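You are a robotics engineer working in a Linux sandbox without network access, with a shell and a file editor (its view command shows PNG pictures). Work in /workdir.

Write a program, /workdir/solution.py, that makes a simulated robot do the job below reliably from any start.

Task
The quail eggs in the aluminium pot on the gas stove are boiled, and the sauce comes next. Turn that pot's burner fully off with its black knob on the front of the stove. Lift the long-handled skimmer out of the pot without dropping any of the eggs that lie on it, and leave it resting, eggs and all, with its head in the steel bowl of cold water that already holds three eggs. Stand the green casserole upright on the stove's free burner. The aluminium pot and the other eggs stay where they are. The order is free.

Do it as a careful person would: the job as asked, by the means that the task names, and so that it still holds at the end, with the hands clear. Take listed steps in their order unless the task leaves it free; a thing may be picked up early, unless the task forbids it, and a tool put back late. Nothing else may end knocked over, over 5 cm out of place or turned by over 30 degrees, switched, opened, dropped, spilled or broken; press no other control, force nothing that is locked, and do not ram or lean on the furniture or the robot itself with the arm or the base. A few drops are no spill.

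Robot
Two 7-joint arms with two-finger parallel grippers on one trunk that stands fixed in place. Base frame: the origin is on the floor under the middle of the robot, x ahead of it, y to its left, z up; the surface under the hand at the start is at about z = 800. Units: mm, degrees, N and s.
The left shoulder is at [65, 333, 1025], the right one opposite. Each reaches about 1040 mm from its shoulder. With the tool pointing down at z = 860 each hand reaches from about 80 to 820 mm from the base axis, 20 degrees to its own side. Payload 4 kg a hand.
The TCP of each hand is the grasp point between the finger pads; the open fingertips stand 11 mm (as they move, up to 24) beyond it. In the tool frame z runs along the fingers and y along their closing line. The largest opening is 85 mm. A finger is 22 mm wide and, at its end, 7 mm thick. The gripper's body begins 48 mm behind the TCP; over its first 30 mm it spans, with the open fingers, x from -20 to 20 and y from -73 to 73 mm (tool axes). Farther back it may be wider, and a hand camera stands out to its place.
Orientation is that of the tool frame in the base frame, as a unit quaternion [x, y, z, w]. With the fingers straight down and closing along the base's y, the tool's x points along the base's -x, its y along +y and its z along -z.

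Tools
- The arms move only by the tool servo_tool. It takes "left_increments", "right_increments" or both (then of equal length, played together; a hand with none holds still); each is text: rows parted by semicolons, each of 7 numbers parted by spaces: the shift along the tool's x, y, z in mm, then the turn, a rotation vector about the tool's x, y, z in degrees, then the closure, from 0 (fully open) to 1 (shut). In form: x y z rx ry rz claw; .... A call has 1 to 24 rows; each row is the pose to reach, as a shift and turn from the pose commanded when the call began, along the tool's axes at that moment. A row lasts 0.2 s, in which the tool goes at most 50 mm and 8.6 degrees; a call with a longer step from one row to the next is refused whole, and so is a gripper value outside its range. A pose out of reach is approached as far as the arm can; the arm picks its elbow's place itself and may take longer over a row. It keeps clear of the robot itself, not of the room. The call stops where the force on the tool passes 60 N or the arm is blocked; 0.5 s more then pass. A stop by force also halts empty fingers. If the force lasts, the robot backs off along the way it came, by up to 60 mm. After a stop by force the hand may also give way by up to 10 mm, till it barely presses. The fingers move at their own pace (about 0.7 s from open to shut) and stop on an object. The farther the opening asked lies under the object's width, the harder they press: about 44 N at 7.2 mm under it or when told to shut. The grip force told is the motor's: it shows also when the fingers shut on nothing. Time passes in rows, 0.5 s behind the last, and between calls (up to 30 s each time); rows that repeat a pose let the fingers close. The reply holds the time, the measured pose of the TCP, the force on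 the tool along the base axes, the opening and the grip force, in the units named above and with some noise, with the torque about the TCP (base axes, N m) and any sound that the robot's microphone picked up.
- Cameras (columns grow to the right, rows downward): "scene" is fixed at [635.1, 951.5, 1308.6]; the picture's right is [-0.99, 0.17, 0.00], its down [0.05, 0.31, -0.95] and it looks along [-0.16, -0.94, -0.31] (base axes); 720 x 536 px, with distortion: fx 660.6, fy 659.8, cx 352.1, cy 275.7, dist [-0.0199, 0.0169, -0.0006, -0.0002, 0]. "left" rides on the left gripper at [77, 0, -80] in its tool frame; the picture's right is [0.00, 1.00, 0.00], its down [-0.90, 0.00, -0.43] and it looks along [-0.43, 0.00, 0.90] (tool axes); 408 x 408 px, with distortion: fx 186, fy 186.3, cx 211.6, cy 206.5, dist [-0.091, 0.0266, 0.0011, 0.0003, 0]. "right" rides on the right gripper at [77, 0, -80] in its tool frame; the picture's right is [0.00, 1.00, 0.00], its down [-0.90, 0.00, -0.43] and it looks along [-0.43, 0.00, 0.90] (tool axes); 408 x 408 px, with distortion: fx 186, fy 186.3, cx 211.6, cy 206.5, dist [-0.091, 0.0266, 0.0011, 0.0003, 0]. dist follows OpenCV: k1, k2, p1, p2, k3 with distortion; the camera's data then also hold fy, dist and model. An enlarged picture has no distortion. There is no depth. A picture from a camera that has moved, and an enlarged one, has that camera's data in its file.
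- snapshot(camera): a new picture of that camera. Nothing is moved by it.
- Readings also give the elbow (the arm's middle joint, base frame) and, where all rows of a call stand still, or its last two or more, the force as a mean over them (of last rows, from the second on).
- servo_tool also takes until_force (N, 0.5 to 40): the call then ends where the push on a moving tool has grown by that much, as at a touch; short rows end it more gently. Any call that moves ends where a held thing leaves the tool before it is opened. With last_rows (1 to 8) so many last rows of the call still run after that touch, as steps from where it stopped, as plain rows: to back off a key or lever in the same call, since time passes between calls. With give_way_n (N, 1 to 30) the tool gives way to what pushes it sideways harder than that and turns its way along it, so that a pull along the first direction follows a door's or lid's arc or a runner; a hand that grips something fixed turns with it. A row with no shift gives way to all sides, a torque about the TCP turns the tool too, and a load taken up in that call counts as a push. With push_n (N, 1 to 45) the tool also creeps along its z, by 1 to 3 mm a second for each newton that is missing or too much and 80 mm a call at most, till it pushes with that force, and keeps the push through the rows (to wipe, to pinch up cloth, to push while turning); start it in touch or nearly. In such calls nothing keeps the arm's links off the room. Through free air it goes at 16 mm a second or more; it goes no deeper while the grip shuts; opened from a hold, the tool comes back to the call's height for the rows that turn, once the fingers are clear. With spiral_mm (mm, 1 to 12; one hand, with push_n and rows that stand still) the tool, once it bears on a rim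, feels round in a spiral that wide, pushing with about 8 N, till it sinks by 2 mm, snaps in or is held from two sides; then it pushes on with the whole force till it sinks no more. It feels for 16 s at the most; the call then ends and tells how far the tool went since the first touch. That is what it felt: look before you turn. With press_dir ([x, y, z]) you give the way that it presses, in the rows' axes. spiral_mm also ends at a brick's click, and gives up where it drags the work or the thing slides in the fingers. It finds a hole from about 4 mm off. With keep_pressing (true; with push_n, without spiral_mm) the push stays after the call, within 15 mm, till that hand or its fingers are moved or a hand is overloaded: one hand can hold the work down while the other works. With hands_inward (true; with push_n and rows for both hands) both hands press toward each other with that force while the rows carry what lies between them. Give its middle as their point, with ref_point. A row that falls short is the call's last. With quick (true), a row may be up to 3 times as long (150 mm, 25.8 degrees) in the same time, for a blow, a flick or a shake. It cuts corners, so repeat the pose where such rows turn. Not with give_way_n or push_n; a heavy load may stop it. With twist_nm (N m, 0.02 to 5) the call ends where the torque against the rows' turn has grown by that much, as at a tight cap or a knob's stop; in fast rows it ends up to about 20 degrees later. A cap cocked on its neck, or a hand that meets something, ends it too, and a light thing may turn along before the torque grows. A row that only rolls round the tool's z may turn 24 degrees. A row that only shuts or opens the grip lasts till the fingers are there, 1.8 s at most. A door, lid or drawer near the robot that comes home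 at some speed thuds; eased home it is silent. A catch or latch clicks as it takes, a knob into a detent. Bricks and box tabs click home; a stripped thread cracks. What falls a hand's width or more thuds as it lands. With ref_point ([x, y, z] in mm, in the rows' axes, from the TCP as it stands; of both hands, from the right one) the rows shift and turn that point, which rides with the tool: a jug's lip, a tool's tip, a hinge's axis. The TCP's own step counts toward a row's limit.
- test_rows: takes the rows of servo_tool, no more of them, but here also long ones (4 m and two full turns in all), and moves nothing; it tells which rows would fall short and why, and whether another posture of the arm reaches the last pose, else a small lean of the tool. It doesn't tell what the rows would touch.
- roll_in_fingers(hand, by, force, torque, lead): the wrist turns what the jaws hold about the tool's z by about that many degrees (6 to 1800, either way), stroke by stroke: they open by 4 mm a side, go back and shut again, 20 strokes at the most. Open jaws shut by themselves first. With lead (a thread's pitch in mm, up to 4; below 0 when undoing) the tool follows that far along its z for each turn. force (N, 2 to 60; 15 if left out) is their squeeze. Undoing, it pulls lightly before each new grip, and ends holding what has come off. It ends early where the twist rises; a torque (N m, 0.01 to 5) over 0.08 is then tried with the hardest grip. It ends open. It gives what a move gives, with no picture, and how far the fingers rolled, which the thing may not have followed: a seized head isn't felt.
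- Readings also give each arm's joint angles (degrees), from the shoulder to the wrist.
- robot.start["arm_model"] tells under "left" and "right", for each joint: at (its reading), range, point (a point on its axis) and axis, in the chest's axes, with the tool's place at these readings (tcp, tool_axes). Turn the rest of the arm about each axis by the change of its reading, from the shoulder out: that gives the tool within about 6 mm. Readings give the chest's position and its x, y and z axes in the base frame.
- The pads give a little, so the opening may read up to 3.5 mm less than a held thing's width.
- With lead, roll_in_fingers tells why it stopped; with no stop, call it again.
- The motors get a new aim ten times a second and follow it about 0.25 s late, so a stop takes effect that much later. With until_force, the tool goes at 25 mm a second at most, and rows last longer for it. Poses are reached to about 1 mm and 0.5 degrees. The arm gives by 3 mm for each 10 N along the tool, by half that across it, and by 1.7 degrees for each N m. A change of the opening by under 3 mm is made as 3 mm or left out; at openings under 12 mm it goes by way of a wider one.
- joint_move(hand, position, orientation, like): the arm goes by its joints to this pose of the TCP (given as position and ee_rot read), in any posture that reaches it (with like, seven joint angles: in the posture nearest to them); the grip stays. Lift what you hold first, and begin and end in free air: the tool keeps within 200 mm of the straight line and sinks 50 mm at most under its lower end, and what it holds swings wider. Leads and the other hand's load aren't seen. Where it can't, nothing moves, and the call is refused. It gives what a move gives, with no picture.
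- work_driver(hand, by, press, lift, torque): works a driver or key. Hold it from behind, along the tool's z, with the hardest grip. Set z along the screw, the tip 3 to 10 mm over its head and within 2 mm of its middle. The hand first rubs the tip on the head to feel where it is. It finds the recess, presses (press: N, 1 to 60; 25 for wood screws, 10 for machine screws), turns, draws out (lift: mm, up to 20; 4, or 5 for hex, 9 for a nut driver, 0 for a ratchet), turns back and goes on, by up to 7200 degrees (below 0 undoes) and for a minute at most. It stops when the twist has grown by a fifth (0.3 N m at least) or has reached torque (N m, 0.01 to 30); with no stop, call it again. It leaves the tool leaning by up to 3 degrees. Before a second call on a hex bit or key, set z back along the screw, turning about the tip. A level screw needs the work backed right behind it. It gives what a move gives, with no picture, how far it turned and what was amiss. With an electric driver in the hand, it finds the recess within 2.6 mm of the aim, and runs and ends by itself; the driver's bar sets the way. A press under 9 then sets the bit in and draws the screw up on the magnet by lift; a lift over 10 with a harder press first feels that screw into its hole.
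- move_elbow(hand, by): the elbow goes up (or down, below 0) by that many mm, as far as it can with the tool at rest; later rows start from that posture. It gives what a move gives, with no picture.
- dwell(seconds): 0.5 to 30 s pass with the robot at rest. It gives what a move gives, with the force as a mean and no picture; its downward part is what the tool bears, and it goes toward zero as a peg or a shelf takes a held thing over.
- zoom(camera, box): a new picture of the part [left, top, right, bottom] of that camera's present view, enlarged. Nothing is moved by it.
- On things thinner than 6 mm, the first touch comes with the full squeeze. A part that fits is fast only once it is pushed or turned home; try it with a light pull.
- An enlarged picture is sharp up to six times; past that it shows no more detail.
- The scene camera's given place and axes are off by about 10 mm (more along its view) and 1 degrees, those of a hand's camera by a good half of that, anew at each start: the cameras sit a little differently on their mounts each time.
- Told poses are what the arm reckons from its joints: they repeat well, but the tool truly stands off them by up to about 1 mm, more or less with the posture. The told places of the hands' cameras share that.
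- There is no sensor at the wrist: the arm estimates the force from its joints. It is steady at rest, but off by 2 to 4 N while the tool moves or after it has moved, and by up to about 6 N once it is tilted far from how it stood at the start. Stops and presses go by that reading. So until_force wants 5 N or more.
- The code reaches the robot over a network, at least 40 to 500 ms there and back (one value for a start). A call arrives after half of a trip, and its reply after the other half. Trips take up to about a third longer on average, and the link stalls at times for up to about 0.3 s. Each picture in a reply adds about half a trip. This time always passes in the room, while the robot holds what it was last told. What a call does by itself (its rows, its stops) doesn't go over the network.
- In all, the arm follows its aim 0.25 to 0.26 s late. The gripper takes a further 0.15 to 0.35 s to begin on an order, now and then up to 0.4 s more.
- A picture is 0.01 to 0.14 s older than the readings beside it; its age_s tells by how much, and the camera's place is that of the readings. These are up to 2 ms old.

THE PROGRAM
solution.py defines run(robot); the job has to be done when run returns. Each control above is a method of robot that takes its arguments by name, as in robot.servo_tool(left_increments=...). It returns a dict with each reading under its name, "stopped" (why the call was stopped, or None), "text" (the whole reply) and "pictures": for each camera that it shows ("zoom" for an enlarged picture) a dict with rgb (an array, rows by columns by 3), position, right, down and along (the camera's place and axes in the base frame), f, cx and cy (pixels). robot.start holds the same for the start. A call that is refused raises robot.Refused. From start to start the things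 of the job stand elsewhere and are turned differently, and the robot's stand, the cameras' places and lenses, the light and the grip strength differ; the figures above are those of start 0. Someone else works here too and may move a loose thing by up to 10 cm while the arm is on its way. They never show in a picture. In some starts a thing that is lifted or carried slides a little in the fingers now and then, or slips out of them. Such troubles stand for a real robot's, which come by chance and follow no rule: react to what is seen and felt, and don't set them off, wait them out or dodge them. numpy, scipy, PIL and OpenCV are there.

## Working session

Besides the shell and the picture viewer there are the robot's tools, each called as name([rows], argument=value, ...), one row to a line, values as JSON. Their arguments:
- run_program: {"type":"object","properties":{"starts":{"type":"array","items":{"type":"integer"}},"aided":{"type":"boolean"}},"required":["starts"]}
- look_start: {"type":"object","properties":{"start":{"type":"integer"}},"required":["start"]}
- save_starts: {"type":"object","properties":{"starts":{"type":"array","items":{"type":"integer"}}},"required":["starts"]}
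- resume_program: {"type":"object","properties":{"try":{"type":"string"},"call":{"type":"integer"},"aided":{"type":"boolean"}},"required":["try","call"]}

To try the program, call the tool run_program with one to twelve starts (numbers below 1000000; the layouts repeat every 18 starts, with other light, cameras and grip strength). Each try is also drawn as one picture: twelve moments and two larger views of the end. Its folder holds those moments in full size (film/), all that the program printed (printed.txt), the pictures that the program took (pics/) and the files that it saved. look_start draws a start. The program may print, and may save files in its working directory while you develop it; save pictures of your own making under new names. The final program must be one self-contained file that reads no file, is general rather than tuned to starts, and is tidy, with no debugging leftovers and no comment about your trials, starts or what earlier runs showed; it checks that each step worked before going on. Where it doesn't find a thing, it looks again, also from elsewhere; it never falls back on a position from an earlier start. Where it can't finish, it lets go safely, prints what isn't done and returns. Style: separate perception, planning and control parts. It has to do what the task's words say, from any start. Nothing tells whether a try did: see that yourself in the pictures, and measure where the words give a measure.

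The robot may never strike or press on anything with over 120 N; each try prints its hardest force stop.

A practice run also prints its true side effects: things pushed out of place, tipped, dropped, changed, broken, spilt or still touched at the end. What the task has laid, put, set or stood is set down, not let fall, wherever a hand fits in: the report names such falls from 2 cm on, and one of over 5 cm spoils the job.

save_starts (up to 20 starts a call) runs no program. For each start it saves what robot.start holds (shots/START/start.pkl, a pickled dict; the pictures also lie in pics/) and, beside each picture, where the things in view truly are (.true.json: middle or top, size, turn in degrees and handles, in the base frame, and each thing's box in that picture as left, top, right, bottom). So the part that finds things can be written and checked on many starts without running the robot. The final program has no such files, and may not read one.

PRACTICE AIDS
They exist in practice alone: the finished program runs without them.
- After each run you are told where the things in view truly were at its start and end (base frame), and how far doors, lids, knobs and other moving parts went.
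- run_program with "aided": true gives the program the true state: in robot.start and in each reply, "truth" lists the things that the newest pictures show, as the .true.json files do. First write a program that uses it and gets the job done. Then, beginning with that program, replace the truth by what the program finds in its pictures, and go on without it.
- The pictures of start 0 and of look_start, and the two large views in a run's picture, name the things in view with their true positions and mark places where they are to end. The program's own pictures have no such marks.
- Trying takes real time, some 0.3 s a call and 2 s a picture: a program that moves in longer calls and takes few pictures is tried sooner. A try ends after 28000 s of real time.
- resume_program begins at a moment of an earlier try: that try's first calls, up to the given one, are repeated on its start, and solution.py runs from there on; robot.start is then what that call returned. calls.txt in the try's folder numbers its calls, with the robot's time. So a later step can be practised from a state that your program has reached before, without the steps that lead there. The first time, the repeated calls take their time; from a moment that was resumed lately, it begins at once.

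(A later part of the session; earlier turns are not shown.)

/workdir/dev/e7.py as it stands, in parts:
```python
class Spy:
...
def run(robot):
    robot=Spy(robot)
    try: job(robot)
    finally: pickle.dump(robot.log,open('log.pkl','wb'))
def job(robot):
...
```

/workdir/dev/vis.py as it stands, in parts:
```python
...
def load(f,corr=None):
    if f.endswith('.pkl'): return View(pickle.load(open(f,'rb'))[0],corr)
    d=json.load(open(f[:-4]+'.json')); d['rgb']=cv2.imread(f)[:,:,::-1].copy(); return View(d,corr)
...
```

run_program(starts=[5,6,7,8,9,10], aided=true)

```text
start 5: the program ran to its end; ended at 129 s after 84 calls; force stops 0; side effects: none; picture: runs/010_start5/film.png
truly, at the start (base frame, mm): left burner knob middle [589.0, 200.0, 851.0], turned to 100.0 degrees (shut 0.0, open 160.0); skimmer middle [785.0, 113.0, 1042.0], turned -121.0 degrees; steel bowl middle [408.0, 340.0, 843.0], turned -115.0 degrees; green casserole middle [372.0, -154.0, 865.0], turned -80.0 degrees; right burner top [815.0, -168.0, 928.0], turned -90.0 degrees; right burner knob middle [589.0, -168.0, 851.0], turned to 0.0 degrees (shut 0.0, open 160.0); lid middle [560.0, -400.0, 931.0], turned -100.0 degrees
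truly, at the end (base frame, mm): left burner knob middle [589.0, 200.0, 851.0], turned to 0.0 degrees (shut 0.0, open 160.0); skimmer middle [407.0, 237.0, 897.0], turned -91.0 degrees; steel bowl middle [408.0, 340.0, 843.0], turned -115.0 degrees; green casserole middle [816.0, -169.0, 993.0], turned 90.0 degrees; right burner knob middle [589.0, -168.0, 851.0], turned to 0.0 degrees (shut 0.0, open 160.0); quail egg middle [379.0, 383.0, 859.0], turned 62.0 degrees; quail egg middle [406.0, 390.0, 856.0], turned 72.0 degrees; quail egg middle [434.0, 382.0, 856.0], turned -9.0 degrees; quail egg middle [372.0, 351.0, 854.0], turned 87.0 degrees; quail egg middle [398.0, 362.0, 849.0], turned -26.0 degrees; quail egg middle [441.0, 357.0, 852.0], turned 141.0 degrees; quail egg middle [396.0, 337.0, 845.0], turned 151.0 degrees; quail egg middle [425.0, 332.0, 847.0], turned -130.0 degrees; gas stove middle [786.0, 10.0, 855.0], turned -90.0 degrees; lid middle [560.0, -400.0, 931.0], turned -100.0 degrees; single cream carton middle [560.0, -400.0, 866.0], turned -100.0 degrees
truly, parts that move: left burner knob turns from 0 (shut) to 160 (open) degrees: 100 at the start, -0 to 100 on the way, 0 at the end; right burner knob turns from 0 (shut) to 160 (open) degrees: 0 at the start, 0 to 0 on the way, 0 at the end
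-0.02, 0.32] w 11.2 28.8 J [1.8, 33.5, -11.5, 81.9, -75.7, 40.6, 11.7]
   # 63 servo_tool 100.3 skimmer [[786.0, 114.0, 1163.0], -121.0, 0, None]
right at [ 712.2   -7.8 1219.6] err 1.1 0.1 F [1.5, -2.2, -3.7] M [-0.43, 0.3, 0.19] w 11.2 28.9 J [5.4, 29.0, -5.9, 70.0, -62.7, 48.2, -10.0]
   # 66 servo_tool 102.1 skimmer [[787.0, 114.0, 1163.0], -121.0, 0, None]
left at [ 366.3  493.8 1127.3] err 75.2 66.8 F [0.0, -0.4, 0.9] M [0.05, 0.03, 0.01] w 85.0 0.0 J [-175.4, -32.4, -100.5, 73.6, -30.6, 117.6, -148.8]
   # 67 snapshot None skimmer [[786.0, 114.0, 1163.0], -121.0, 0, None]
   # 68 servo_tool 107.6 skimmer [[407.0, 227.0, 1165.0], -91.0, 0, None]
   # 69 servo_tool 110.7 skimmer [[407.0, 228.0, 1011.0], -91.0, 0, None]
right at [ 404.2   85.9 1068.3] err 1.2 0.1 F [0.7, -2.1, -2.2] M [-0.64, -0.15, 0.47] w 11.2 28.5 J [7.6, 21.6, -17.7, 114.9, -84.5, 51.4, 39.6]
   # 73 servo_tool 112.0 skimmer [[407.0, 227.0, 992.0], -91.0, 0, None]
right at [ 404.7   84.5 1049.3] err 0.6 0.1 F [0.1, -1.9, -2.0] M [-0.47, -0.15, 0.4] w 11.2 29.2 J [7.5, 23.8, -17.7, 116.4, -86.7, 50.8, 44.1]
   # 74 servo_tool 116.4 skimmer [[409.0, 237.0, 923.0], -91.0, 9, None]
right at [404.6  87.4 956.6] err 0.9 0.4 F [-0.3, -2.6, -2.7] M [-0.74, -0.22, 0.13] w 11.2 29.4 J [6.4, 43.3, -17.6, 123.4, -104.7, 59.3, 78.9]
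   # 76 servo_tool 119.4 skimmer [[408.0, 236.0, 910.0], -91.0, 12, None]
right at [404.6  84.9 935.7] err 1.0 0.3 F [1.3, -2.1, -3.7] M [-0.46, -0.28, 0.52] w 11.2 28.6 J [5.7, 49.2, -17.1, 123.3, -105.3, 63.2, 85.3]
   # 77 servo_tool 120.6 skimmer [[407.0, 235.0, 905.0], -91.0, 12, None]
right at [404.5  83.9 930.5] err 0.8 0.2 F [0.9, -1.9, -3.2] M [-0.7, -0.14, 0.29] w 11.2 29.1 J [5.6, 50.1, -17.0, 123.3, -105.2, 63.6, 85.9]
   # 78 servo_tool 121.6 skimmer [[407.0, 236.0, 901.0], -91.0, 12, None]
right at [404.9  85.1 927.5] err 1.0 0.4 F [0.1, -2.3, -3.4] M [-0.47, -0.25, 0.13] w 11.2 28.7 J [5.8, 50.6, -16.9, 122.8, -104.9, 63.5, 85.7]
   # 79 servo_tool 123.5 skimmer [[407.0, 236.0, 897.0], -91.0, 10, None]
right grip 20.3 0.5 [0.6, -0.8, 0.4] [-0.04, 0.02, 0.35]
   # 80 servo_tool 124.6 skimmer [[407.0, 236.0, 897.0], -91.0, 8, None]
right grip 35.7 0.5 [0.6, -0.9, 0.4] [-0.04, 0.02, 0.35]
   # 81 servo_tool 125.8 skimmer [[407.0, 237.0, 897.0], -91.0, 7, None]
right grip 49.7 0.1 [0.7, -1.2, 0.0] [-0.02, 0.02, 0.37]
right at [403.6 -13.3 947.8] err 0.3 0.1 F [0.8, -1.3, 0.0] M [0.0, -0.03, 0.33] w 49.7 0.0 J [-6.4, 45.6, -11.8, 126.8, -89.4, 69.3, 81.4]

start 6: the program ran to its end; ended at 145 s after 83 calls; force stops 0; side effects: none; picture: runs/010_start6/film.png
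truly, at the start (base frame, mm): left burner knob middle [539.0, 200.0, 851.0], turned to 100.0 degrees (shut 0.0, open 160.0); skimmer middle [735.0, 113.0, 1042.0], turned -121.0 degrees; steel bowl middle [368.0, 172.0, 843.0], turned -122.0 degrees; green casserole middle [328.0, -230.0, 865.0], turned 0.0 degrees; right burner top [765.0, -168.0, 928.0], turned -90.0 degrees; right burner knob middle [539.0, -168.0, 851.0], turned to 0.0 degrees (shut 0.0, open 160.0); lid middle [510.0, -400.0, 931.0], turned -100.0 degrees; single cream carton middle [510.0, -400.0, 866.0], turned -100.0 degrees
truly, at the end (base frame, mm): left burner knob middle [539.0, 200.0, 851.0], turned to 0.0 degrees (shut 0.0, open 160.0); skimmer middle [369.0, 79.0, 895.0], turned -79.0 degrees; steel bowl middle [368.0, 172.0, 843.0], turned -122.0 degrees; green casserole middle [770.0, -168.0, 993.0], turned -90.0 degrees; right burner knob middle [539.0, -168.0, 851.0], turned to 0.0 degrees (shut 0.0, open 160.0); lid middle [510.0, -400.0, 931.0], turned -100.0 degrees; quail egg middle [378.0, 225.0, 857.0], turned 0.0 degrees; quail egg middle [349.0, 228.0, 850.0], turned 89.0 degrees; single cream carton middle [510.0, -400.0, 866.0], turned -100.0 degrees; quail egg middle [325.0, 215.0, 847.0], turned 84.0 degrees; quail egg middle [387.0, 201.0, 851.0], turned 159.0 degrees; quail egg middle [351.0, 199.0, 843.0], turned -4.0 degrees; quail egg middle [379.0, 172.0, 849.0], turned -110.0 degrees; quail egg middle [324.0, 184.0, 843.0], turned 95.0 degrees; quail egg middle [351.0, 173.0, 840.0], turned 145.0 degrees; burner cap middle [765.0, -168.0, 908.0], turned -90.0 degrees
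truly, parts that move: left burner knob turns from 0 (shut) to 160 (open) degrees: 100 at the start, 0 to 100 on the way, 0 at the end; right burner knob turns from 0 (shut) to 160 (open) degrees: 0 at the start, 0 to 0 on the way, 0 at the end
ne]
right at [ 662.1   -6.5 1219.9] err 0.9 0.2 F [-0.6, -0.6, 0.7] M [-0.7, 0.47, -0.24] w 10.9 44.6 J [5.7, 22.2, -6.4, 80.7, -66.3, 45.7, -5.8]
   # 63 snapshot None skimmer [[736.0, 116.0, 1164.0], -121.0, 0, None]
   # 64 zoom None skimmer [[737.0, 116.0, 1164.0], -121.0, 0, None]
   # 65 servo_tool 114.3 skimmer [[736.0, 116.0, 1163.0], -121.0, 0, None]
left at [ 368.3  362.3 1076.4] err 0.3 0.2 F [-0.1, -1.7, 0.8] M [-0.05, 0.1, 0.39] w 85.1 0.1 J [91.6, -43.7, 112.8, 102.3, -20.3, 85.3, 114.9]
   # 67 servo_tool 121.0 skimmer [[374.0, 59.0, 1163.0], -87.0, 0, None]
   # 68 servo_tool 124.4 skimmer [[372.0, 61.0, 1012.0], -87.0, 0, None]
right at [ 380.6  -82.2 1068.9] err 1.3 0.3 F [-0.7, -0.6, 2.3] M [-1.01, -0.25, -0.1] w 10.9 44.7 J [-12.4, 17.7, -7.9, 119.8, -65.8, 76.1, 45.7]
   # 69 snapshot None skimmer [[372.0, 60.0, 1012.0], -87.0, 0, None]
   # 72 servo_tool 126.7 skimmer [[374.0, 60.0, 992.0], -87.0, 0, None]
right at [ 382.7  -82.6 1049.2] err 0.9 0.3 F [0.2, -2.0, 1.4] M [-0.78, -0.15, -0.04] w 10.9 44.4 J [-12.2, 20.3, -7.9, 121.0, -66.5, 74.2, 49.3]
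   # 73 servo_tool 131.2 skimmer [[373.0, 69.0, 924.0], -87.0, 9, None]
right at [380.9 -81.  957.3] err 0.9 0.4 F [-1.2, -1.0, 1.4] M [-0.93, -0.13, -0.17] w 10.9 44.4 J [-14.0, 40.9, -7.3, 127.3, -74.7, 73.0, 76.4]
   # 75 servo_tool 134.7 skimmer [[374.0, 69.0, 909.0], -87.0, 13, None]
right at [382.2 -82.8 933.8] err 1.0 0.4 F [0.0, -0.2, 2.8] M [-1.31, -0.1, -0.08] w 10.9 44.9 J [-15.2, 48.0, -7.8, 126.4, -75.0, 74.1, 82.9]
   # 76 servo_tool 135.9 skimmer [[374.0, 69.0, 905.0], -87.0, 12, None]
right at [382.4 -82.4 930.9] err 0.9 0.2 F [-0.7, -0.8, 1.1] M [-0.99, -0.08, -0.13] w 10.9 44.9 J [-15.0, 48.1, -7.7, 126.4, -75.0, 73.7, 83.1]
   # 77 servo_tool 137.2 skimmer [[373.0, 69.0, 901.0], -87.0, 12, None]
right at [381.8 -82.9 926.7] err 0.1 0.3 F [-1.4, -1.6, 0.7] M [-0.96, -0.2, -0.27] w 10.9 44.8 J [-15.1, 49.0, -7.7, 126.2, -74.9, 73.7, 83.4]
   # 78 servo_tool 138.6 skimmer [[373.0, 70.0, 897.0], -86.0, 9, None]
right grip 20.5 0.3 [-1.0, 0.2, 4.0] [-0.56, -0.18, -0.38]
   # 79 servo_tool 139.9 skimmer [[373.0, 70.0, 897.0], -86.0, 7, None]
right grip 35.3 0.0 [-0.6, -0.1, 4.1] [-0.56, -0.17, -0.33]
   # 80 servo_tool 141.2 skimmer [[369.0, 79.0, 895.0], -79.0, 13, None]
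right grip 50.5 0.1 [-0.9, -0.2, 3.4] [-0.52, -0.17, -0.36]
right at [ 387.  -181.2  947.9] err 1.1 0.0 F [-2.0, -2.1, 3.7] M [-0.48, -0.21, -0.35] w 50.5 0.0 J [-25.8, 45.9, -2.2, 120.5, -60.3, 83.1, 77.1]

start 7: the program ran to its end; ended at 129 s after 84 calls; force stops 0; side effects: none; picture: runs/010_start7/film.png
truly, at the start (base frame, mm): left burner knob middle [539.0, 200.0, 851.0], turned to 100.0 degrees (shut 0.0, open 160.0); skimmer middle [735.0, 113.0, 1042.0], turned -121.0 degrees; steel bowl middle [348.0, 197.0, 843.0], turned 123.0 degrees; green casserole middle [318.0, -358.0, 865.0], turned -81.0 degrees; right burner top [765.0, -168.0, 928.0], turned -90.0 degrees; quail egg middle [758.0, 222.0, 981.0], turned 59.0 degrees; aluminium pot middle [765.0, 200.0, 984.0], turned -90.0 degrees; right burner knob middle [539.0, -168.0, 851.0], turned to 0.0 degrees (shut 0.0, open 160.0); quail egg middle [777.0, 247.0, 985.0], turned 59.0 degrees; quail egg middle [772.0, 196.0, 975.0], turned 122.0 degrees; lid middle [510.0, -400.0, 931.0], turned -100.0 degrees; quail egg middle [787.0, 220.0, 975.0], turned -60.0 degrees; quail egg middle [795.0, 177.0, 979.0], turned -162.0 degrees; pan support middle [765.0, 187.0, 910.0], turned -90.0 degrees; quail egg middle [810.0, 240.0, 980.0], turned 39.0 degrees
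truly, at the end (base frame, mm): left burner knob middle [539.0, 200.0, 851.0], turned to 0.0 degrees (shut 0.0, open 160.0); skimmer middle [355.0, 94.0, 897.0], turned -86.0 degrees; steel bowl middle [348.0, 197.0, 843.0], turned 123.0 degrees; green casserole middle [766.0, -168.0, 993.0], turned 90.0 degrees; right burner knob middle [539.0, -168.0, 851.0], turned to 0.0 degrees (shut 0.0, open 160.0); quail egg middle [339.0, 246.0, 855.0], turned 75.0 degrees; quail egg middle [314.0, 236.0, 861.0], turned 81.0 degrees; quail egg middle [368.0, 240.0, 855.0], turned -4.0 degrees; lid middle [510.0, -400.0, 931.0], turned -100.0 degrees; quail egg middle [335.0, 217.0, 849.0], turned -13.0 degrees; quail egg middle [376.0, 216.0, 850.0], turned 147.0 degrees; quail egg middle [309.0, 205.0, 855.0], turned 92.0 degrees; single cream carton middle [510.0, -400.0, 866.0], turned -100.0 degrees; quail egg middle [363.0, 189.0, 847.0], turned -125.0 degrees; quail egg middle [333.0, 191.0, 845.0], turned 156.0 degrees; burner cap middle [765.0, -168.0, 908.0], turned -90.0 degrees
truly, parts that move: left burner knob turns from 0 (shut) to 160 (open) degrees: 100 at the start, -0 to 100 on the way, 0 at the end; right burner knob turns from 0 (shut) to 160 (open) degrees: 0 at the start, 0 to 0 on the way, 0 at the end
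0.01, 0.04] w 11.3 24.0 J [-13.3, 31.2, -35.5, 91.7, -69.5, 28.9, 13.0]
   # 63 servo_tool 98.6 skimmer [[736.0, 117.0, 1163.0], -121.0, 0, None]
right at [ 663.1   -6.3 1219.7] err 0.8 0.3 F [-0.9, -0.6, -6.9] M [-0.1, -0.16, 0.0] w 11.3 23.5 J [-7.7, 24.5, -27.1, 80.3, -56.1, 39.0, -10.0]
   # 66 servo_tool 102.5 skimmer [[736.0, 116.0, 1163.0], -121.0, 0, None]
left at [ 348.   387.  1076.4] err 0.1 0.3 F [0.2, 2.0, 0.9] M [0.04, -0.17, -0.09] w 85.0 0.1 J [-82.5, 37.8, -51.7, 98.9, -25.4, 92.5, 124.7]
   # 68 servo_tool 108.0 skimmer [[358.0, 85.0, 1163.0], -85.0, 0, None]
   # 69 servo_tool 111.1 skimmer [[356.0, 85.0, 1012.0], -85.0, 0, None]
right at [ 369.4  -57.  1069.3] err 1.1 0.1 F [-1.2, -0.9, -5.7] M [0.04, -0.21, 0.15] w 11.3 23.6 J [-26.7, 20.3, -31.8, 119.8, -63.8, 66.6, 41.7]
   # 73 servo_tool 112.3 skimmer [[357.0, 85.0, 991.0], -85.0, 0, None]
right at [ 370.4  -56.7 1048.6] err 0.5 0.3 F [-2.7, -2.0, -6.3] M [0.16, -0.23, 0.09] w 11.3 23.5 J [-26.0, 23.1, -31.5, 121.4, -64.5, 63.9, 45.3]
   # 74 servo_tool 116.6 skimmer [[357.0, 94.0, 923.0], -85.0, 9, None]
right at [371.3 -55.5 958. ] err 1.3 0.2 F [-3.4, 0.1, -6.3] M [0.09, -0.07, -0.14] w 11.3 23.9 J [-25.7, 45.2, -30.1, 126.8, -71.8, 57.3, 72.1]
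   # 76 servo_tool 119.7 skimmer [[357.0, 94.0, 909.0], -85.0, 12, None]
right at [370.5 -57.2 935. ] err 0.3 0.3 F [-1.2, -0.5, -7.2] M [0.08, 0.06, 0.22] w 11.3 23.6 J [-26.3, 52.2, -29.4, 126.8, -72.5, 57.2, 79.0]
   # 77 servo_tool 120.8 skimmer [[356.0, 93.0, 904.0], -85.0, 12, None]
right at [370.4 -57.7 930.2] err 0.6 0.3 F [-1.3, 0.1, -5.8] M [0.04, 0.05, 0.09] w 11.3 23.5 J [-26.2, 53.1, -29.1, 126.7, -72.5, 57.0, 79.4]
   # 78 servo_tool 121.7 skimmer [[355.0, 93.0, 900.0], -84.0, 12, None]
right at [370.5 -57.3 927.2] err 0.5 0.4 F [-2.3, -0.5, -5.9] M [0.0, 0.05, 0.09] w 11.3 24.3 J [-25.8, 53.2, -28.9, 126.3, -71.9, 56.9, 78.9]
   # 79 servo_tool 123.6 skimmer [[355.0, 93.0, 897.0], -86.0, 10, None]
right grip 20.7 0.2 [-1.8, 0.0, -2.8] [0.54, 0.05, -0.07]
   # 80 servo_tool 124.8 skimmer [[355.0, 94.0, 897.0], -86.0, 9, None]
right grip 34.7 0.1 [-1.9, 0.4, -3.0] [0.54, 0.05, -0.09]
   # 81 servo_tool 125.9 skimmer [[356.0, 94.0, 897.0], -86.0, 7, None]
right grip 49.9 0.1 [-1.9, 0.1, -3.5] [0.55, 0.04, -0.08]
   # 82 servo_tool 128.5 skimmer [[355.0, 94.0, 897.0], -86.0, 7, None]
right at [ 379.3 -155.6  947.5] err 0.9 0.1 F [-2.0, 1.2, -5.1] M [0.69, 0.09, -0.13] w 49.9 0.0 J [-36.4, 48.5, -22.7, 121.1, -56.1, 69.4, 69.8]

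start 8: the program ran to its end; ended at 173 s after 84 calls; force stops 0; side effects: none; picture: runs/010_start8/film.png
truly, at the start (base frame, mm): left burner knob middle [539.0, 200.0, 851.0], turned to 100.0 degrees (shut 0.0, open 160.0); skimmer middle [735.0, 113.0, 1042.0], turned -121.0 degrees; steel bowl middle [335.0, 109.0, 843.0], turned 136.0 degrees; green casserole middle [380.0, -220.0, 865.0], turned -90.0 degrees; right burner top [765.0, -168.0, 928.0], turned -90.0 degrees; right burner knob middle [539.0, -168.0, 851.0], turned to 0.0 degrees (shut 0.0, open 160.0); lid middle [510.0, -400.0, 931.0], turned -100.0 degrees
truly, at the end (base frame, mm): left burner knob middle [539.0, 200.0, 851.0], turned to 0.0 degrees (shut 0.0, open 160.0); skimmer middle [347.0, 6.0, 898.0], turned -86.0 degrees; steel bowl middle [335.0, 109.0, 843.0], turned 136.0 degrees; green casserole middle [768.0, -167.0, 993.0], turned 91.0 degrees; right burner knob middle [539.0, -168.0, 851.0], turned to 0.0 degrees (shut 0.0, open 160.0); lid middle [510.0, -400.0, 931.0], turned -100.0 degrees; single cream carton middle [510.0, -400.0, 866.0], turned -100.0 degrees; quail egg middle [329.0, 158.0, 855.0], turned 78.0 degrees; quail egg middle [304.0, 147.0, 860.0], turned 83.0 degrees; quail egg middle [358.0, 152.0, 855.0], turned -3.0 degrees; quail egg middle [325.0, 129.0, 849.0], turned -14.0 degrees; quail egg middle [366.0, 128.0, 850.0], turned 149.0 degrees; quail egg middle [299.0, 116.0, 855.0], turned 92.0 degrees; quail egg middle [354.0, 101.0, 847.0], turned -123.0 degrees; quail egg middle [324.0, 103.0, 846.0], turned 155.0 degrees; top counter unit drawer middle [460.0, 5.0, 684.0], slid to 0.0 (shut 0.0, open 475.0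)
truly, parts that move: left burner knob turns from 0 (shut) to 160 (open) degrees: 100 at the start, -0 to 100 on the way, 0 at the end; right burner knob turns from 0 (shut) to 160 (open) degrees: 0 at the start, 0 to 0 on the way, 0 at the end; top counter unit drawer slides from 0 (shut) to 475 (open) mm: 0 at the start, 0 to 0 on the way, 0 at the end; second counter unit drawer slides from 0 (shut) to 475 (open) mm: 0 at the start, 0 to 0 on the way, 0 at the end
9.7, -9.8]
   # 64 snapshot None skimmer [[736.0, 115.0, 1164.0], -121.0, 1, None]
   # 65 zoom None skimmer [[736.0, 115.0, 1163.0], -121.0, 1, None]
   # 66 servo_tool 137.5 skimmer [[736.0, 115.0, 1164.0], -121.0, 1, None]
left at [ 335.4  299.5 1076.1] err 0.6 0.2 F [-3.2, -0.4, 1.4] M [0.39, -0.13, 0.63] w 85.2 0.0 J [-81.8, 31.1, -56.2, 111.9, -32.1, 83.1, 126.5]
   # 67 snapshot None skimmer [[736.0, 115.0, 1163.0], -121.0, 1, None]
   # 68 servo_tool 144.8 skimmer [[348.0, -3.0, 1163.0], -84.0, 0, None]
   # 69 servo_tool 148.3 skimmer [[346.0, -3.0, 1013.0], -84.0, 0, None]
right at [ 361.6 -144.2 1068.7] err 1.5 0.2 F [3.3, -0.6, -3.4] M [-0.34, 0.33, 0.65] w 10.8 35.0 J [-35.5, 20.4, -24.6, 118.3, -54.5, 79.3, 46.3]
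   # 70 snapshot None skimmer [[347.0, -3.0, 1013.0], -84.0, 0, None]
   # 73 servo_tool 151.8 skimmer [[347.0, -4.0, 992.0], -83.0, 0, None]
right at [ 364.  -144.7 1049.3] err 1.0 0.3 F [2.6, -1.5, -3.6] M [-0.3, 0.36, 0.47] w 10.8 35.0 J [-34.6, 23.1, -24.3, 118.9, -53.9, 76.8, 48.3]
   # 74 servo_tool 156.6 skimmer [[346.0, 6.0, 923.0], -83.0, 9, None]
right at [ 362.6 -142.7  957.6] err 0.4 0.4 F [2.8, -1.6, -4.6] M [-0.2, 0.28, 0.69] w 10.8 34.6 J [-35.4, 44.0, -24.0, 124.0, -56.5, 67.3, 68.3]
   # 76 servo_tool 160.7 skimmer [[347.0, 6.0, 909.0], -83.0, 12, None]
right at [ 363.6 -144.5  934.4] err 0.7 0.2 F [2.3, -0.7, -4.0] M [-0.38, 0.25, 0.62] w 10.8 34.6 J [-36.0, 50.9, -23.5, 123.5, -56.5, 66.5, 73.3]
   # 77 servo_tool 162.0 skimmer [[347.0, 5.0, 905.0], -84.0, 12, None]
right at [ 362.4 -144.6  930.4] err 0.8 0.6 F [2.5, -1.7, -3.7] M [-0.37, 0.24, 0.52] w 10.8 34.8 J [-36.2, 51.5, -23.3, 124.0, -56.9, 65.9, 74.0]
   # 78 servo_tool 163.3 skimmer [[346.0, 5.0, 900.0], -84.0, 12, None]
right at [ 363.1 -145.   926.5] err 0.3 0.2 F [3.1, -1.7, -3.9] M [-0.29, 0.29, 0.66] w 10.8 34.5 J [-35.9, 52.0, -23.2, 123.5, -56.4, 65.7, 74.2]
   # 79 servo_tool 165.1 skimmer [[346.0, 4.0, 898.0], -83.0, 10, None]
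right grip 20.4 0.2 [3.4, -2.1, -1.8] [0.41, 0.34, 0.64]
   # 80 servo_tool 166.6 skimmer [[346.0, 5.0, 898.0], -83.0, 8, None]
right grip 35.6 0.2 [3.4, -2.1, -1.7] [0.39, 0.34, 0.63]
   # 81 servo_tool 168.2 skimmer [[347.0, 6.0, 898.0], -84.0, 6, None]
right grip 50.4 0.0 [3.3, -2.2, -2.1] [0.41, 0.34, 0.64]
   # 82 servo_tool 171.2 skimmer [[347.0, 6.0, 898.0], -86.0, 7, None]
right at [ 374.2 -243.   947.7] err 1.0 0.1 F [1.7, -1.3, -0.7] M [0.14, 0.26, 0.48] w 50.4 0.1 J [-44.4, 49.1, -18.3, 114.0, -44.7, 79.9, 67.0]

start 9: the program ran to its end; ended at 171 s after 86 calls; force stops 0; side effects: none; picture: runs/010_start9/film.png
truly, at the start (base frame, mm): left burner knob middle [539.0, 200.0, 851.0], turned to 100.0 degrees (shut 0.0, open 160.0); skimmer middle [735.0, 113.0, 1042.0], turned -121.0 degrees; steel bowl middle [376.0, 101.0, 843.0], turned 19.0 degrees; green casserole middle [380.0, -220.0, 865.0], turned -90.0 degrees; right burner top [765.0, -168.0, 928.0], turned -90.0 degrees; right burner knob middle [539.0, -168.0, 851.0], turned to 0.0 degrees (shut 0.0, open 160.0); lid middle [510.0, -400.0, 931.0], turned -100.0 degrees; single cream carton middle [510.0, -400.0, 866.0], turned -100.0 degrees
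truly, at the end (base frame, mm): left burner knob middle [539.0, 200.0, 851.0], turned to 0.0 degrees (shut 0.0, open 160.0); skimmer middle [380.0, -1.0, 897.0], turned -86.0 degrees; steel bowl middle [376.0, 101.0, 843.0], turned 19.0 degrees; green casserole middle [769.0, -169.0, 993.0], turned 90.0 degrees; lid middle [510.0, -400.0, 931.0], turned -100.0 degrees; right burner knob middle [539.0, -168.0, 851.0], turned to 0.0 degrees (shut 0.0, open 160.0); single cream carton middle [510.0, -400.0, 866.0], turned -100.0 degrees; quail egg middle [370.0, 149.0, 854.0], turned 79.0 degrees; quail egg middle [399.0, 142.0, 858.0], turned -5.0 degrees; quail egg middle [345.0, 139.0, 855.0], turned 78.0 degrees; quail egg middle [405.0, 117.0, 853.0], turned 154.0 degrees; quail egg middle [367.0, 119.0, 849.0], turned -14.0 degrees; quail egg middle [340.0, 107.0, 851.0], turned 87.0 degrees; quail egg middle [394.0, 90.0, 851.0], turned -119.0 degrees; quail egg middle [365.0, 93.0, 846.0], turned 147.0 degrees; burner cap middle [765.0, -168.0, 908.0], turned -90.0 degrees
truly, parts that move: left burner knob turns from 0 (shut) to 160 (open) degrees: 100 at the start, -0 to 100 on the way, 0 at the end; right burner knob turns from 0 (shut) to 160 (open) degrees: 0 at the start, 0 to 0 on the way, 0 at the end
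  -7.9 1124.5] err 1.2 0.7 F [-0.7, -1.3, -6.6] M [-0.4, 0.17, -0.21] w 10.8 43.4 J [-4.5, 28.6, -21.4, 92.0, -77.8, 35.3, 16.8]
   # 65 servo_tool 131.6 skimmer [[736.0, 115.0, 1162.0], -121.0, 0, None]
right at [ 662.6   -6.3 1220.1] err 0.8 0.3 F [-0.1, -2.7, -7.9] M [0.13, 0.14, -0.11] w 10.8 44.0 J [0.1, 22.8, -15.0, 80.3, -61.7, 42.9, -8.0]
left at [ 376.5  291.7 1075.8] err 1.0 0.2 F [2.5, 1.7, -0.9] M [-0.33, 0.03, -0.29] w 85.1 0.0 J [-75.2, 34.3, -55.9, 107.3, -32.6, 80.0, 121.9]
   # 70 servo_tool 143.2 skimmer [[381.0, -11.0, 1163.0], -88.0, 1, None]
   # 71 servo_tool 146.8 skimmer [[380.0, -12.0, 1013.0], -88.0, 0, None]
right at [ 385.5 -153.4 1069.3] err 1.0 0.3 F [-1.7, -1.1, -7.8] M [-0.24, -0.12, -0.21] w 10.8 43.9 J [-27.6, 19.5, -12.6, 117.3, -57.8, 81.5, 47.1]
   # 75 servo_tool 149.9 skimmer [[379.0, -12.0, 992.0], -87.0, 0, None]
right at [ 386.6 -153.7 1048.5] err 0.6 0.5 F [0.6, 0.4, -8.0] M [-0.33, 0.03, -0.01] w 10.8 44.0 J [-27.2, 22.5, -12.5, 118.3, -57.7, 79.5, 50.1]
   # 76 servo_tool 154.6 skimmer [[381.0, -4.0, 923.0], -88.0, 9, None]
right at [ 386.7 -152.7  957.2] err 0.8 0.4 F [-2.0, -3.1, -8.5] M [-0.07, -0.01, -0.18] w 10.8 43.7 J [-29.3, 42.3, -12.9, 123.4, -62.1, 73.4, 72.3]
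   # 77 zoom None skimmer [[381.0, -4.0, 924.0], -88.0, 9, None]
   # 78 servo_tool 158.5 skimmer [[381.0, -3.0, 909.0], -88.0, 12, None]
right at [ 386.8 -154.   934.5] err 0.5 0.1 F [-0.3, 0.1, -8.1] M [-0.25, 0.17, -0.24] w 10.8 43.6 J [-30.1, 48.7, -13.0, 122.9, -62.4, 73.2, 77.0]
   # 79 servo_tool 159.8 skimmer [[380.0, -3.0, 906.0], -88.0, 12, None]
right at [ 385.8 -153.8  931.2] err 0.9 0.1 F [1.2, -0.4, -7.1] M [-0.41, 0.26, 0.03] w 10.8 44.2 J [-30.1, 49.2, -12.9, 123.0, -62.4, 72.9, 77.6]
   # 80 servo_tool 161.3 skimmer [[381.0, -4.0, 901.0], -88.0, 12, None]
right at [ 386.7 -155.   926.1] err 1.1 0.1 F [0.2, -0.7, -7.4] M [-0.36, 0.26, -0.11] w 10.8 44.2 J [-30.1, 50.0, -12.8, 122.6, -62.3, 72.7, 78.0]
   # 81 servo_tool 163.4 skimmer [[381.0, -3.0, 897.0], -89.0, 10, None]
right grip 20.3 0.3 [-1.4, -1.4, -5.9] [0.38, 0.34, -0.23]
   # 82 servo_tool 165.1 skimmer [[381.0, -2.0, 897.0], -89.0, 8, None]
right grip 35.3 0.5 [-1.3, -1.4, -6.2] [0.39, 0.34, -0.23]
   # 83 servo_tool 166.6 skimmer [[380.0, -1.0, 897.0], -86.0, 8, None]
right grip 50.4 0.1 [-1.3, -1.4, -6.5] [0.4, 0.34, -0.23]
right at [ 390.4 -252.9  946.5] err 0.6 0.1 F [-1.0, -0.8, -5.3] M [0.14, 0.1, -0.19] w 50.4 0.0 J [-38.5, 47.9, -7.0, 114.0, -50.6, 85.1, 72.0]

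start 10: the program ran to its end; ended at 147 s after 83 calls; force stops 0; side effects: none; picture: runs/010_start10/film.png
truly, at the start (base frame, mm): left burner knob middle [589.0, 150.0, 851.0], turned to 100.0 degrees (shut 0.0, open 160.0); skimmer middle [785.0, 63.0, 1042.0], turned -121.0 degrees; steel bowl middle [422.0, 190.0, 843.0], turned 108.0 degrees; green casserole middle [412.0, -176.0, 865.0], turned 179.0 degrees; right burner top [815.0, -218.0, 928.0], turned -90.0 degrees; right burner knob middle [589.0, -218.0, 851.0], turned to 0.0 degrees (shut 0.0, open 160.0); lid middle [560.0, -450.0, 931.0], turned -100.0 degrees; single cream carton middle [560.0, -450.0, 866.0], turned -100.0 degrees
truly, at the end (base frame, mm): left burner knob middle [589.0, 150.0, 851.0], turned to 0.0 degrees (shut 0.0, open 160.0); skimmer middle [416.0, 86.0, 897.0], turned -90.0 degrees; steel bowl middle [422.0, 190.0, 843.0], turned 108.0 degrees; green casserole middle [816.0, -218.0, 993.0], turned 90.0 degrees; right burner knob middle [589.0, -218.0, 851.0], turned to 0.0 degrees (shut 0.0, open 160.0); quail egg middle [416.0, 239.0, 856.0], turned 68.0 degrees; quail egg middle [390.0, 231.0, 859.0], turned 76.0 degrees; quail egg middle [444.0, 230.0, 858.0], turned -12.0 degrees; quail egg middle [410.0, 211.0, 849.0], turned -20.0 degrees; quail egg middle [451.0, 206.0, 853.0], turned 138.0 degrees; quail egg middle [383.0, 200.0, 853.0], turned 87.0 degrees; quail egg middle [436.0, 180.0, 849.0], turned -128.0 degrees; quail egg middle [407.0, 185.0, 845.0], turned 150.0 degrees; lid middle [560.0, -450.0, 931.0], turned -100.0 degrees; single cream carton middle [560.0, -450.0, 866.0], turned -100.0 degrees; gas stove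 middle [786.0, -40.0, 855.0], turned -90.0 degrees
truly, parts that move: left burner knob turns from 0 (shut) to 160 (open) degrees: 100 at the start, -0 to 100 on the way, 0 at the end; right burner knob turns from 0 (shut) to 160 (open) degrees: 0 at the start, 0 to 0 on the way, 0 at the end
75.0, 45.9, 13.4]
   # 62 servo_tool 111.7 skimmer [[786.0, 66.0, 1164.0], -121.0, 0, None]
right at [ 712.7  -56.4 1219.6] err 0.7 0.3 F [-1.0, -1.7, -2.2] M [-0.17, 0.4, -0.18] w 11.2 27.7 J [-0.5, 28.2, -6.7, 71.5, -64.0, 52.4, -6.2]
   # 63 snapshot None skimmer [[786.0, 65.0, 1163.0], -121.0, 0, None]
   # 64 zoom None skimmer [[785.0, 66.0, 1163.0], -121.0, 0, None]
   # 65 servo_tool 116.5 skimmer [[786.0, 65.0, 1163.0], -121.0, 0, None]
left at [ 421.8  380.2 1076. ] err 0.4 0.3 F [0.9, -1.7, -4.0] M [-0.6, 0.08, 0.04] w 85.3 0.1 J [-72.4, 43.4, -52.1, 89.5, -25.7, 89.8, 117.0]
   # 67 servo_tool 122.4 skimmer [[419.0, 76.0, 1163.0], -92.0, 0, None]
   # 68 servo_tool 125.9 skimmer [[417.0, 78.0, 1012.0], -92.0, 0, None]
right at [ 412.1  -63.9 1068.7] err 1.0 0.2 F [0.8, -0.1, -1.6] M [-0.59, 0.1, 0.08] w 11.2 28.1 J [-13.1, 18.5, -12.7, 119.2, -70.9, 69.1, 43.7]
   # 72 servo_tool 128.2 skimmer [[416.0, 77.0, 993.0], -92.0, 0, None]
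right at [ 412.1  -65.  1049.5] err 0.7 0.4 F [0.3, 0.1, -0.9] M [-0.57, 0.19, -0.03] w 11.2 28.1 J [-13.1, 21.0, -12.6, 120.5, -71.7, 67.9, 46.9]
   # 73 servo_tool 132.8 skimmer [[418.0, 86.0, 922.0], -92.0, 9, None]
right at [412.8 -63.7 956.6] err 1.0 0.4 F [0.0, 1.9, -1.5] M [-0.64, 0.16, -0.04] w 11.2 28.2 J [-13.8, 41.3, -11.4, 126.3, -81.5, 68.5, 75.9]
   # 75 servo_tool 136.1 skimmer [[418.0, 86.0, 911.0], -92.0, 13, None]
right at [412.3 -64.6 935. ] err 0.7 0.6 F [0.8, -0.5, -1.8] M [-0.35, 0.11, 0.01] w 11.2 27.8 J [-15.2, 48.5, -11.8, 126.4, -82.8, 70.4, 83.4]
   # 76 servo_tool 137.4 skimmer [[418.0, 86.0, 905.0], -92.0, 12, None]
right at [412.5 -64.6 930.8] err 0.6 0.5 F [0.8, -0.6, -1.0] M [-0.56, 0.27, 0.13] w 11.2 27.9 J [-14.9, 48.8, -11.6, 126.2, -82.7, 70.1, 82.9]
   # 77 servo_tool 138.8 skimmer [[419.0, 85.0, 900.0], -92.0, 12, None]
right at [412.8 -65.8 926.8] err 0.7 0.3 F [0.8, -0.5, -1.8] M [-0.41, 0.23, -0.01] w 11.2 28.2 J [-14.9, 49.2, -11.4, 126.3, -82.8, 69.8, 83.7]
   # 78 servo_tool 140.0 skimmer [[416.0, 85.0, 897.0], -91.0, 10, None]
right grip 20.3 0.7 [1.3, 0.0, 1.6] [-0.03, 0.19, 0.13]
   # 79 servo_tool 141.4 skimmer [[416.0, 85.0, 897.0], -91.0, 8, None]
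right grip 35.6 0.6 [1.4, -0.2, 1.5] [-0.02, 0.2, 0.11]
   # 80 servo_tool 142.7 skimmer [[416.0, 86.0, 897.0], -90.0, 7, None]
right grip 49.7 0.0 [1.2, -0.4, 0.9] [0.0, 0.2, 0.09]
right at [ 409.1 -163.9  948.2] err 0.9 0.1 F [1.7, -0.5, 1.4] M [-0.07, 0.26, -0.05] w 49.7 0.0 J [-26.1, 45.4, -5.6, 122.4, -66.6, 78.6, 76.9]
```

```bash
cd /workdir; cat > dev/ev.py <<'E'
import sys,pickle,numpy as np
for d in sys.argv[1:]:
    L=pickle.load(open(d+'/log.pkl','rb')); print('==',d); T={}
    for n,name,r in L:
        for t in r.get('truth',[]):
            if t['name'] in('steel bowl','green casserole','single cream carton','aluminium pot'):
                o=T.get(t['name']); T[t['name']]=t
                if o and (o['centre']!=t['centre'] or o['yaw']!=t['yaw']): print(' ',n,name[:5],r.get('t'),t['name'][:9],t['centre'],t['yaw'],t.get('tilt'),'|',r.get('right_position'),r.get('right_gripper_width'),r.get('right_grasp_force'))
        if r.get('stopped'): print(' ',n,r['stopped'][:100])
E
python3 dev/ev.py runs/010_start{5,6,7,8,9,10} | cut -c1-130
```

```text
== runs/010_start5
  36 servo 48.5 green cas [372.0, -154.0, 866.0] -80.0 0 | [477.0, -136.1, 895.6] 7.7 28.6
  37 servo 51.0 green cas [375.0, -151.0, 905.0] -80.0 6 | [477.5, -134.7, 946.7] 11.2 29.0
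  38 servo 53.3 green cas [374.0, -153.0, 976.0] -80.0 7 | [476.2, -136.3, 1019.6] 11.2 28.8
  40 servo 54.2 green cas [374.0, -153.0, 978.0] -80.0 7 | [476.1, -135.7, 1021.9] 11.2 28.9
  41 servo 60.0 green cas [517.0, -222.0, 1006.0] 163.0 8 | [486.7, -320.6, 1050.4] 11.2 29.2
  42 servo 63.8 green cas [608.0, -259.0, 1027.0] 90.0 7 | [504.4, -257.5, 1070.8] 11.2 28.9
  43 servo 67.1 green cas [793.0, -228.0, 1031.0] 90.0 7 | [690.2, -227.2, 1075.8] 11.2 29.5
  44 servo 68.4 green cas [812.0, -170.0, 1018.0] 90.0 7 | [708.7, -168.3, 1062.7] 11.2 28.8
  46 servo 72.1 green cas [815.0, -170.0, 994.0] 90.0 0 | [708.2, -167.9, 1025.4] 8.0 29.0
  46 stopped in row 15 (right hand): the force on the tool changed by as much as was asked; the commanded
  47 servo 74.7 green cas [816.0, -169.0, 993.0] 90.0 0 | [708.7, -168.3, 1024.5] 50.4 0.0
== runs/010_start6
  36 servo 57.4 green cas [328.0, -229.0, 871.0] 0.0 5 | [327.8, -336.5, 893.5] 5.6 43.4
  37 servo 60.1 green cas [329.0, -229.0, 932.0] 0.0 8 | [328.4, -337.7, 948.6] 5.6 44.0
  38 servo 61.9 green cas [329.0, -229.0, 1001.0] 0.0 6 | [328.3, -336.9, 1020.8] 5.6 44.0
  39 snaps None green cas [330.0, -229.0, 1001.0] 0.0 6 | None None None
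  40 servo 63.2 green cas [329.0, -228.0, 1001.0] 0.0 6 | [328.7, -335.8, 1021.3] 5.6 43.1
  41 servo 67.8 green cas [561.0, -257.0, 1049.0] -90.0 6 | [453.2, -257.6, 1069.7] 5.6 43.9
  42 servo 70.8 green cas [748.0, -232.0, 1055.0] -91.0 7 | [639.1, -229.8, 1074.1] 5.6 43.8
  43 servo 73.1 green cas [768.0, -169.0, 1045.0] -90.0 6 | [659.2, -168.4, 1064.8] 5.6 44.0
  45 servo 77.4 green cas [768.0, -168.0, 1000.0] -90.0 6 | [659.2, -167.3, 1020.0] 5.6 43.4
  46 servo 79.7 green cas [770.0, -168.0, 993.0] -90.0 0 | [660.0, -167.6, 1018.5] 49.5 0.0
== runs/010_start7
  36 servo 49.4 green cas [318.0, -358.0, 866.0] -81.0 0 | [423.2, -341.3, 896.1] 7.4 24.0
  37 servo 51.8 green cas [322.0, -359.0, 902.0] -81.0 8 | [424.2, -341.9, 946.7] 11.3 23.9
  38 servo 53.4 green cas [320.0, -358.0, 976.0] -81.0 8 | [422.2, -341.2, 1021.2] 11.3 23.4
  39 snaps None green cas [321.0, -358.0, 976.0] -81.0 8 | None None None
  40 servo 54.2 green cas [321.0, -358.0, 975.0] -81.0 8 | [423.1, -341.4, 1020.4] 11.3 23.5
  41 servo 59.8 green cas [468.0, -299.0, 1005.0] 160.0 9 | [433.5, -394.8, 1051.9] 11.3 23.4
  42 servo 63.3 green cas [558.0, -257.0, 1026.0] 90.0 8 | [454.1, -257.9, 1071.9] 11.3 23.5
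  43 servo 66.6 green cas [743.0, -233.0, 1029.0] 89.0 8 | [639.3, -230.2, 1074.6] 11.3 23.9
  44 servo 67.9 green cas [763.0, -169.0, 1018.0] 90.0 8 | [659.6, -168.3, 1064.2] 11.3 23.6
  46 servo 71.8 green cas [766.0, -168.0, 993.0] 90.0 0 | [658.7, -167.4, 1025.8] 8.2 23.4
  46 stopped in row 16 (right hand): the force on the tool changed by as much as was asked; the commanded
== runs/010_start8
  36 servo 67.8 green cas [381.0, -220.0, 867.0] -90.0 1 | [487.4, -219.9, 895.7] 7.2 34.4
  37 servo 70.7 green cas [380.0, -220.0, 922.0] -90.0 4 | [487.4, -219.8, 945.1] 7.2 33.9
  38 servo 73.7 green cas [379.0, -220.0, 995.0] -90.0 2 | [485.6, -220.3, 1021.1] 7.2 35.2
  41 servo 81.5 green cas [496.0, -243.0, 1026.0] 154.0 1 | [447.9, -339.2, 1053.9] 7.6 34.9
  42 servo 85.2 green cas [562.0, -258.0, 1041.0] 90.0 1 | [455.2, -257.6, 1069.8] 8.0 34.5
  43 servo 89.4 green cas [747.0, -230.0, 1046.0] 90.0 1 | [639.5, -229.1, 1075.3] 8.0 34.7
  44 servo 91.1 green cas [766.0, -168.0, 1034.0] 90.0 0 | [659.2, -167.9, 1063.8] 8.0 34.7
  46 servo 96.0 green cas [766.0, -168.0, 995.0] 90.0 2 | [658.8, -167.8, 1023.2] 7.6 34.1
  46 stopped in row 15 (right hand): the force on the tool changed by as much as was asked; the commanded
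  47 servo 99.0 green cas [768.0, -167.0, 993.0] 91.0 0 | [659.5, -168.3, 1022.8] 50.0 0.1
== runs/010_start9
  32 servo 58.6 green cas [346.0, -269.0, 865.0] -90.0 0 | [516.6, -219.0, 959.9] 50.4 0.1
  33 snaps None green cas [324.0, -302.0, 865.0] -89.0 0 | None None None
  38 servo 65.9 green cas [323.0, -302.0, 872.0] -89.0 5 | [430.3, -299.6, 893.1] 5.6 42.3
  39 servo 69.4 green cas [323.0, -304.0, 933.0] -89.0 8 | [431.7, -300.4, 948.0] 5.6 42.8
  40 servo 71.3 green cas [322.0, -303.0, 1004.0] -89.0 7 | [430.3, -299.9, 1020.9] 5.6 43.5
  42 servo 73.0 green cas [322.0, -303.0, 1003.0] -89.0 7 | [430.0, -300.1, 1021.1] 5.6 43.2
  43 servo 79.8 green cas [477.0, -273.0, 1035.0] 154.0 7 | [430.1, -368.8, 1053.5] 5.6 43.2
  44 servo 83.8 green cas [562.0, -258.0, 1053.0] 90.0 7 | [454.0, -257.3, 1071.0] 5.6 43.0
  45 servo 86.9 green cas [747.0, -230.0, 1054.0] 90.0 7 | [639.5, -228.3, 1072.3] 5.6 42.6
  46 servo 89.4 green cas [767.0, -169.0, 1047.0] 90.0 7 | [659.0, -168.6, 1065.5] 5.6 43.3
  48 servo 94.1 green cas [767.0, -170.0, 1001.0] 90.0 6 | [659.2, -168.6, 1019.7] 5.6 43.1
  49 servo 96.6 green cas [769.0, -169.0, 993.0] 90.0 0 | [658.9, -168.6, 1018.6] 50.4 0.1
== runs/010_start10
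  36 servo 57.8 green cas [412.0, -176.0, 866.0] 179.0 0 | [410.3, -282.1, 895.8] 8.1 28.0
  37 servo 60.4 green cas [411.0, -179.0, 905.0] 179.0 6 | [409.9, -283.1, 947.0] 11.2 27.5
  38 servo 62.2 green cas [411.0, -179.0, 977.0] 179.0 8 | [410.4, -282.3, 1021.2] 11.2 27.8
  39 snaps None green cas [411.0, -179.0, 976.0] 179.0 8 | None None None
  40 servo 63.6 green cas [411.0, -178.0, 976.0] 179.0 8 | [410.1, -281.0, 1020.3] 11.2 28.5
  41 servo 68.8 green cas [605.0, -308.0, 1026.0] 90.0 8 | [502.3, -309.1, 1071.0] 11.2 28.1
  42 servo 72.3 green cas [793.0, -279.0, 1031.0] 90.0 8 | [689.4, -279.0, 1075.5] 11.2 27.4
  43 servo 73.8 green cas [812.0, -216.0, 1019.0] 90.0 8 | [709.0, -217.2, 1063.0] 11.2 27.8
  44 snaps None green cas [812.0, -216.0, 1020.0] 90.0 8 | None None None
  45 servo 78.1 green cas [817.0, -218.0, 994.0] 90.0 0 | [709.5, -218.3, 1025.2] 8.1 28.2
  45 stopped in row 15 (right hand): the force on the tool changed by as much as was asked; the commanded
  46 servo 81.0 green cas [816.0, -218.0, 993.0] 90.0 0 | [710.0, -218.7, 1023.2] 49.7 0.0
```

```bash
cd /workdir && python3 - <<'E'
s=open('dev/e7.py').read()
s=s.replace("    robot=Spy(robot)\n","    sys.stdout=open('dbg.txt','w'); robot=Spy(robot)\n").replace("finally: pickle.dump","finally: sys.stdout.flush(); sys.stdout=sys.__stdout__; pickle.dump")
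open('dev/e7.py','w').write(s)
E
cat dev/lib0.py dev/e7.py > solution.py
```

```text
(no output)
```

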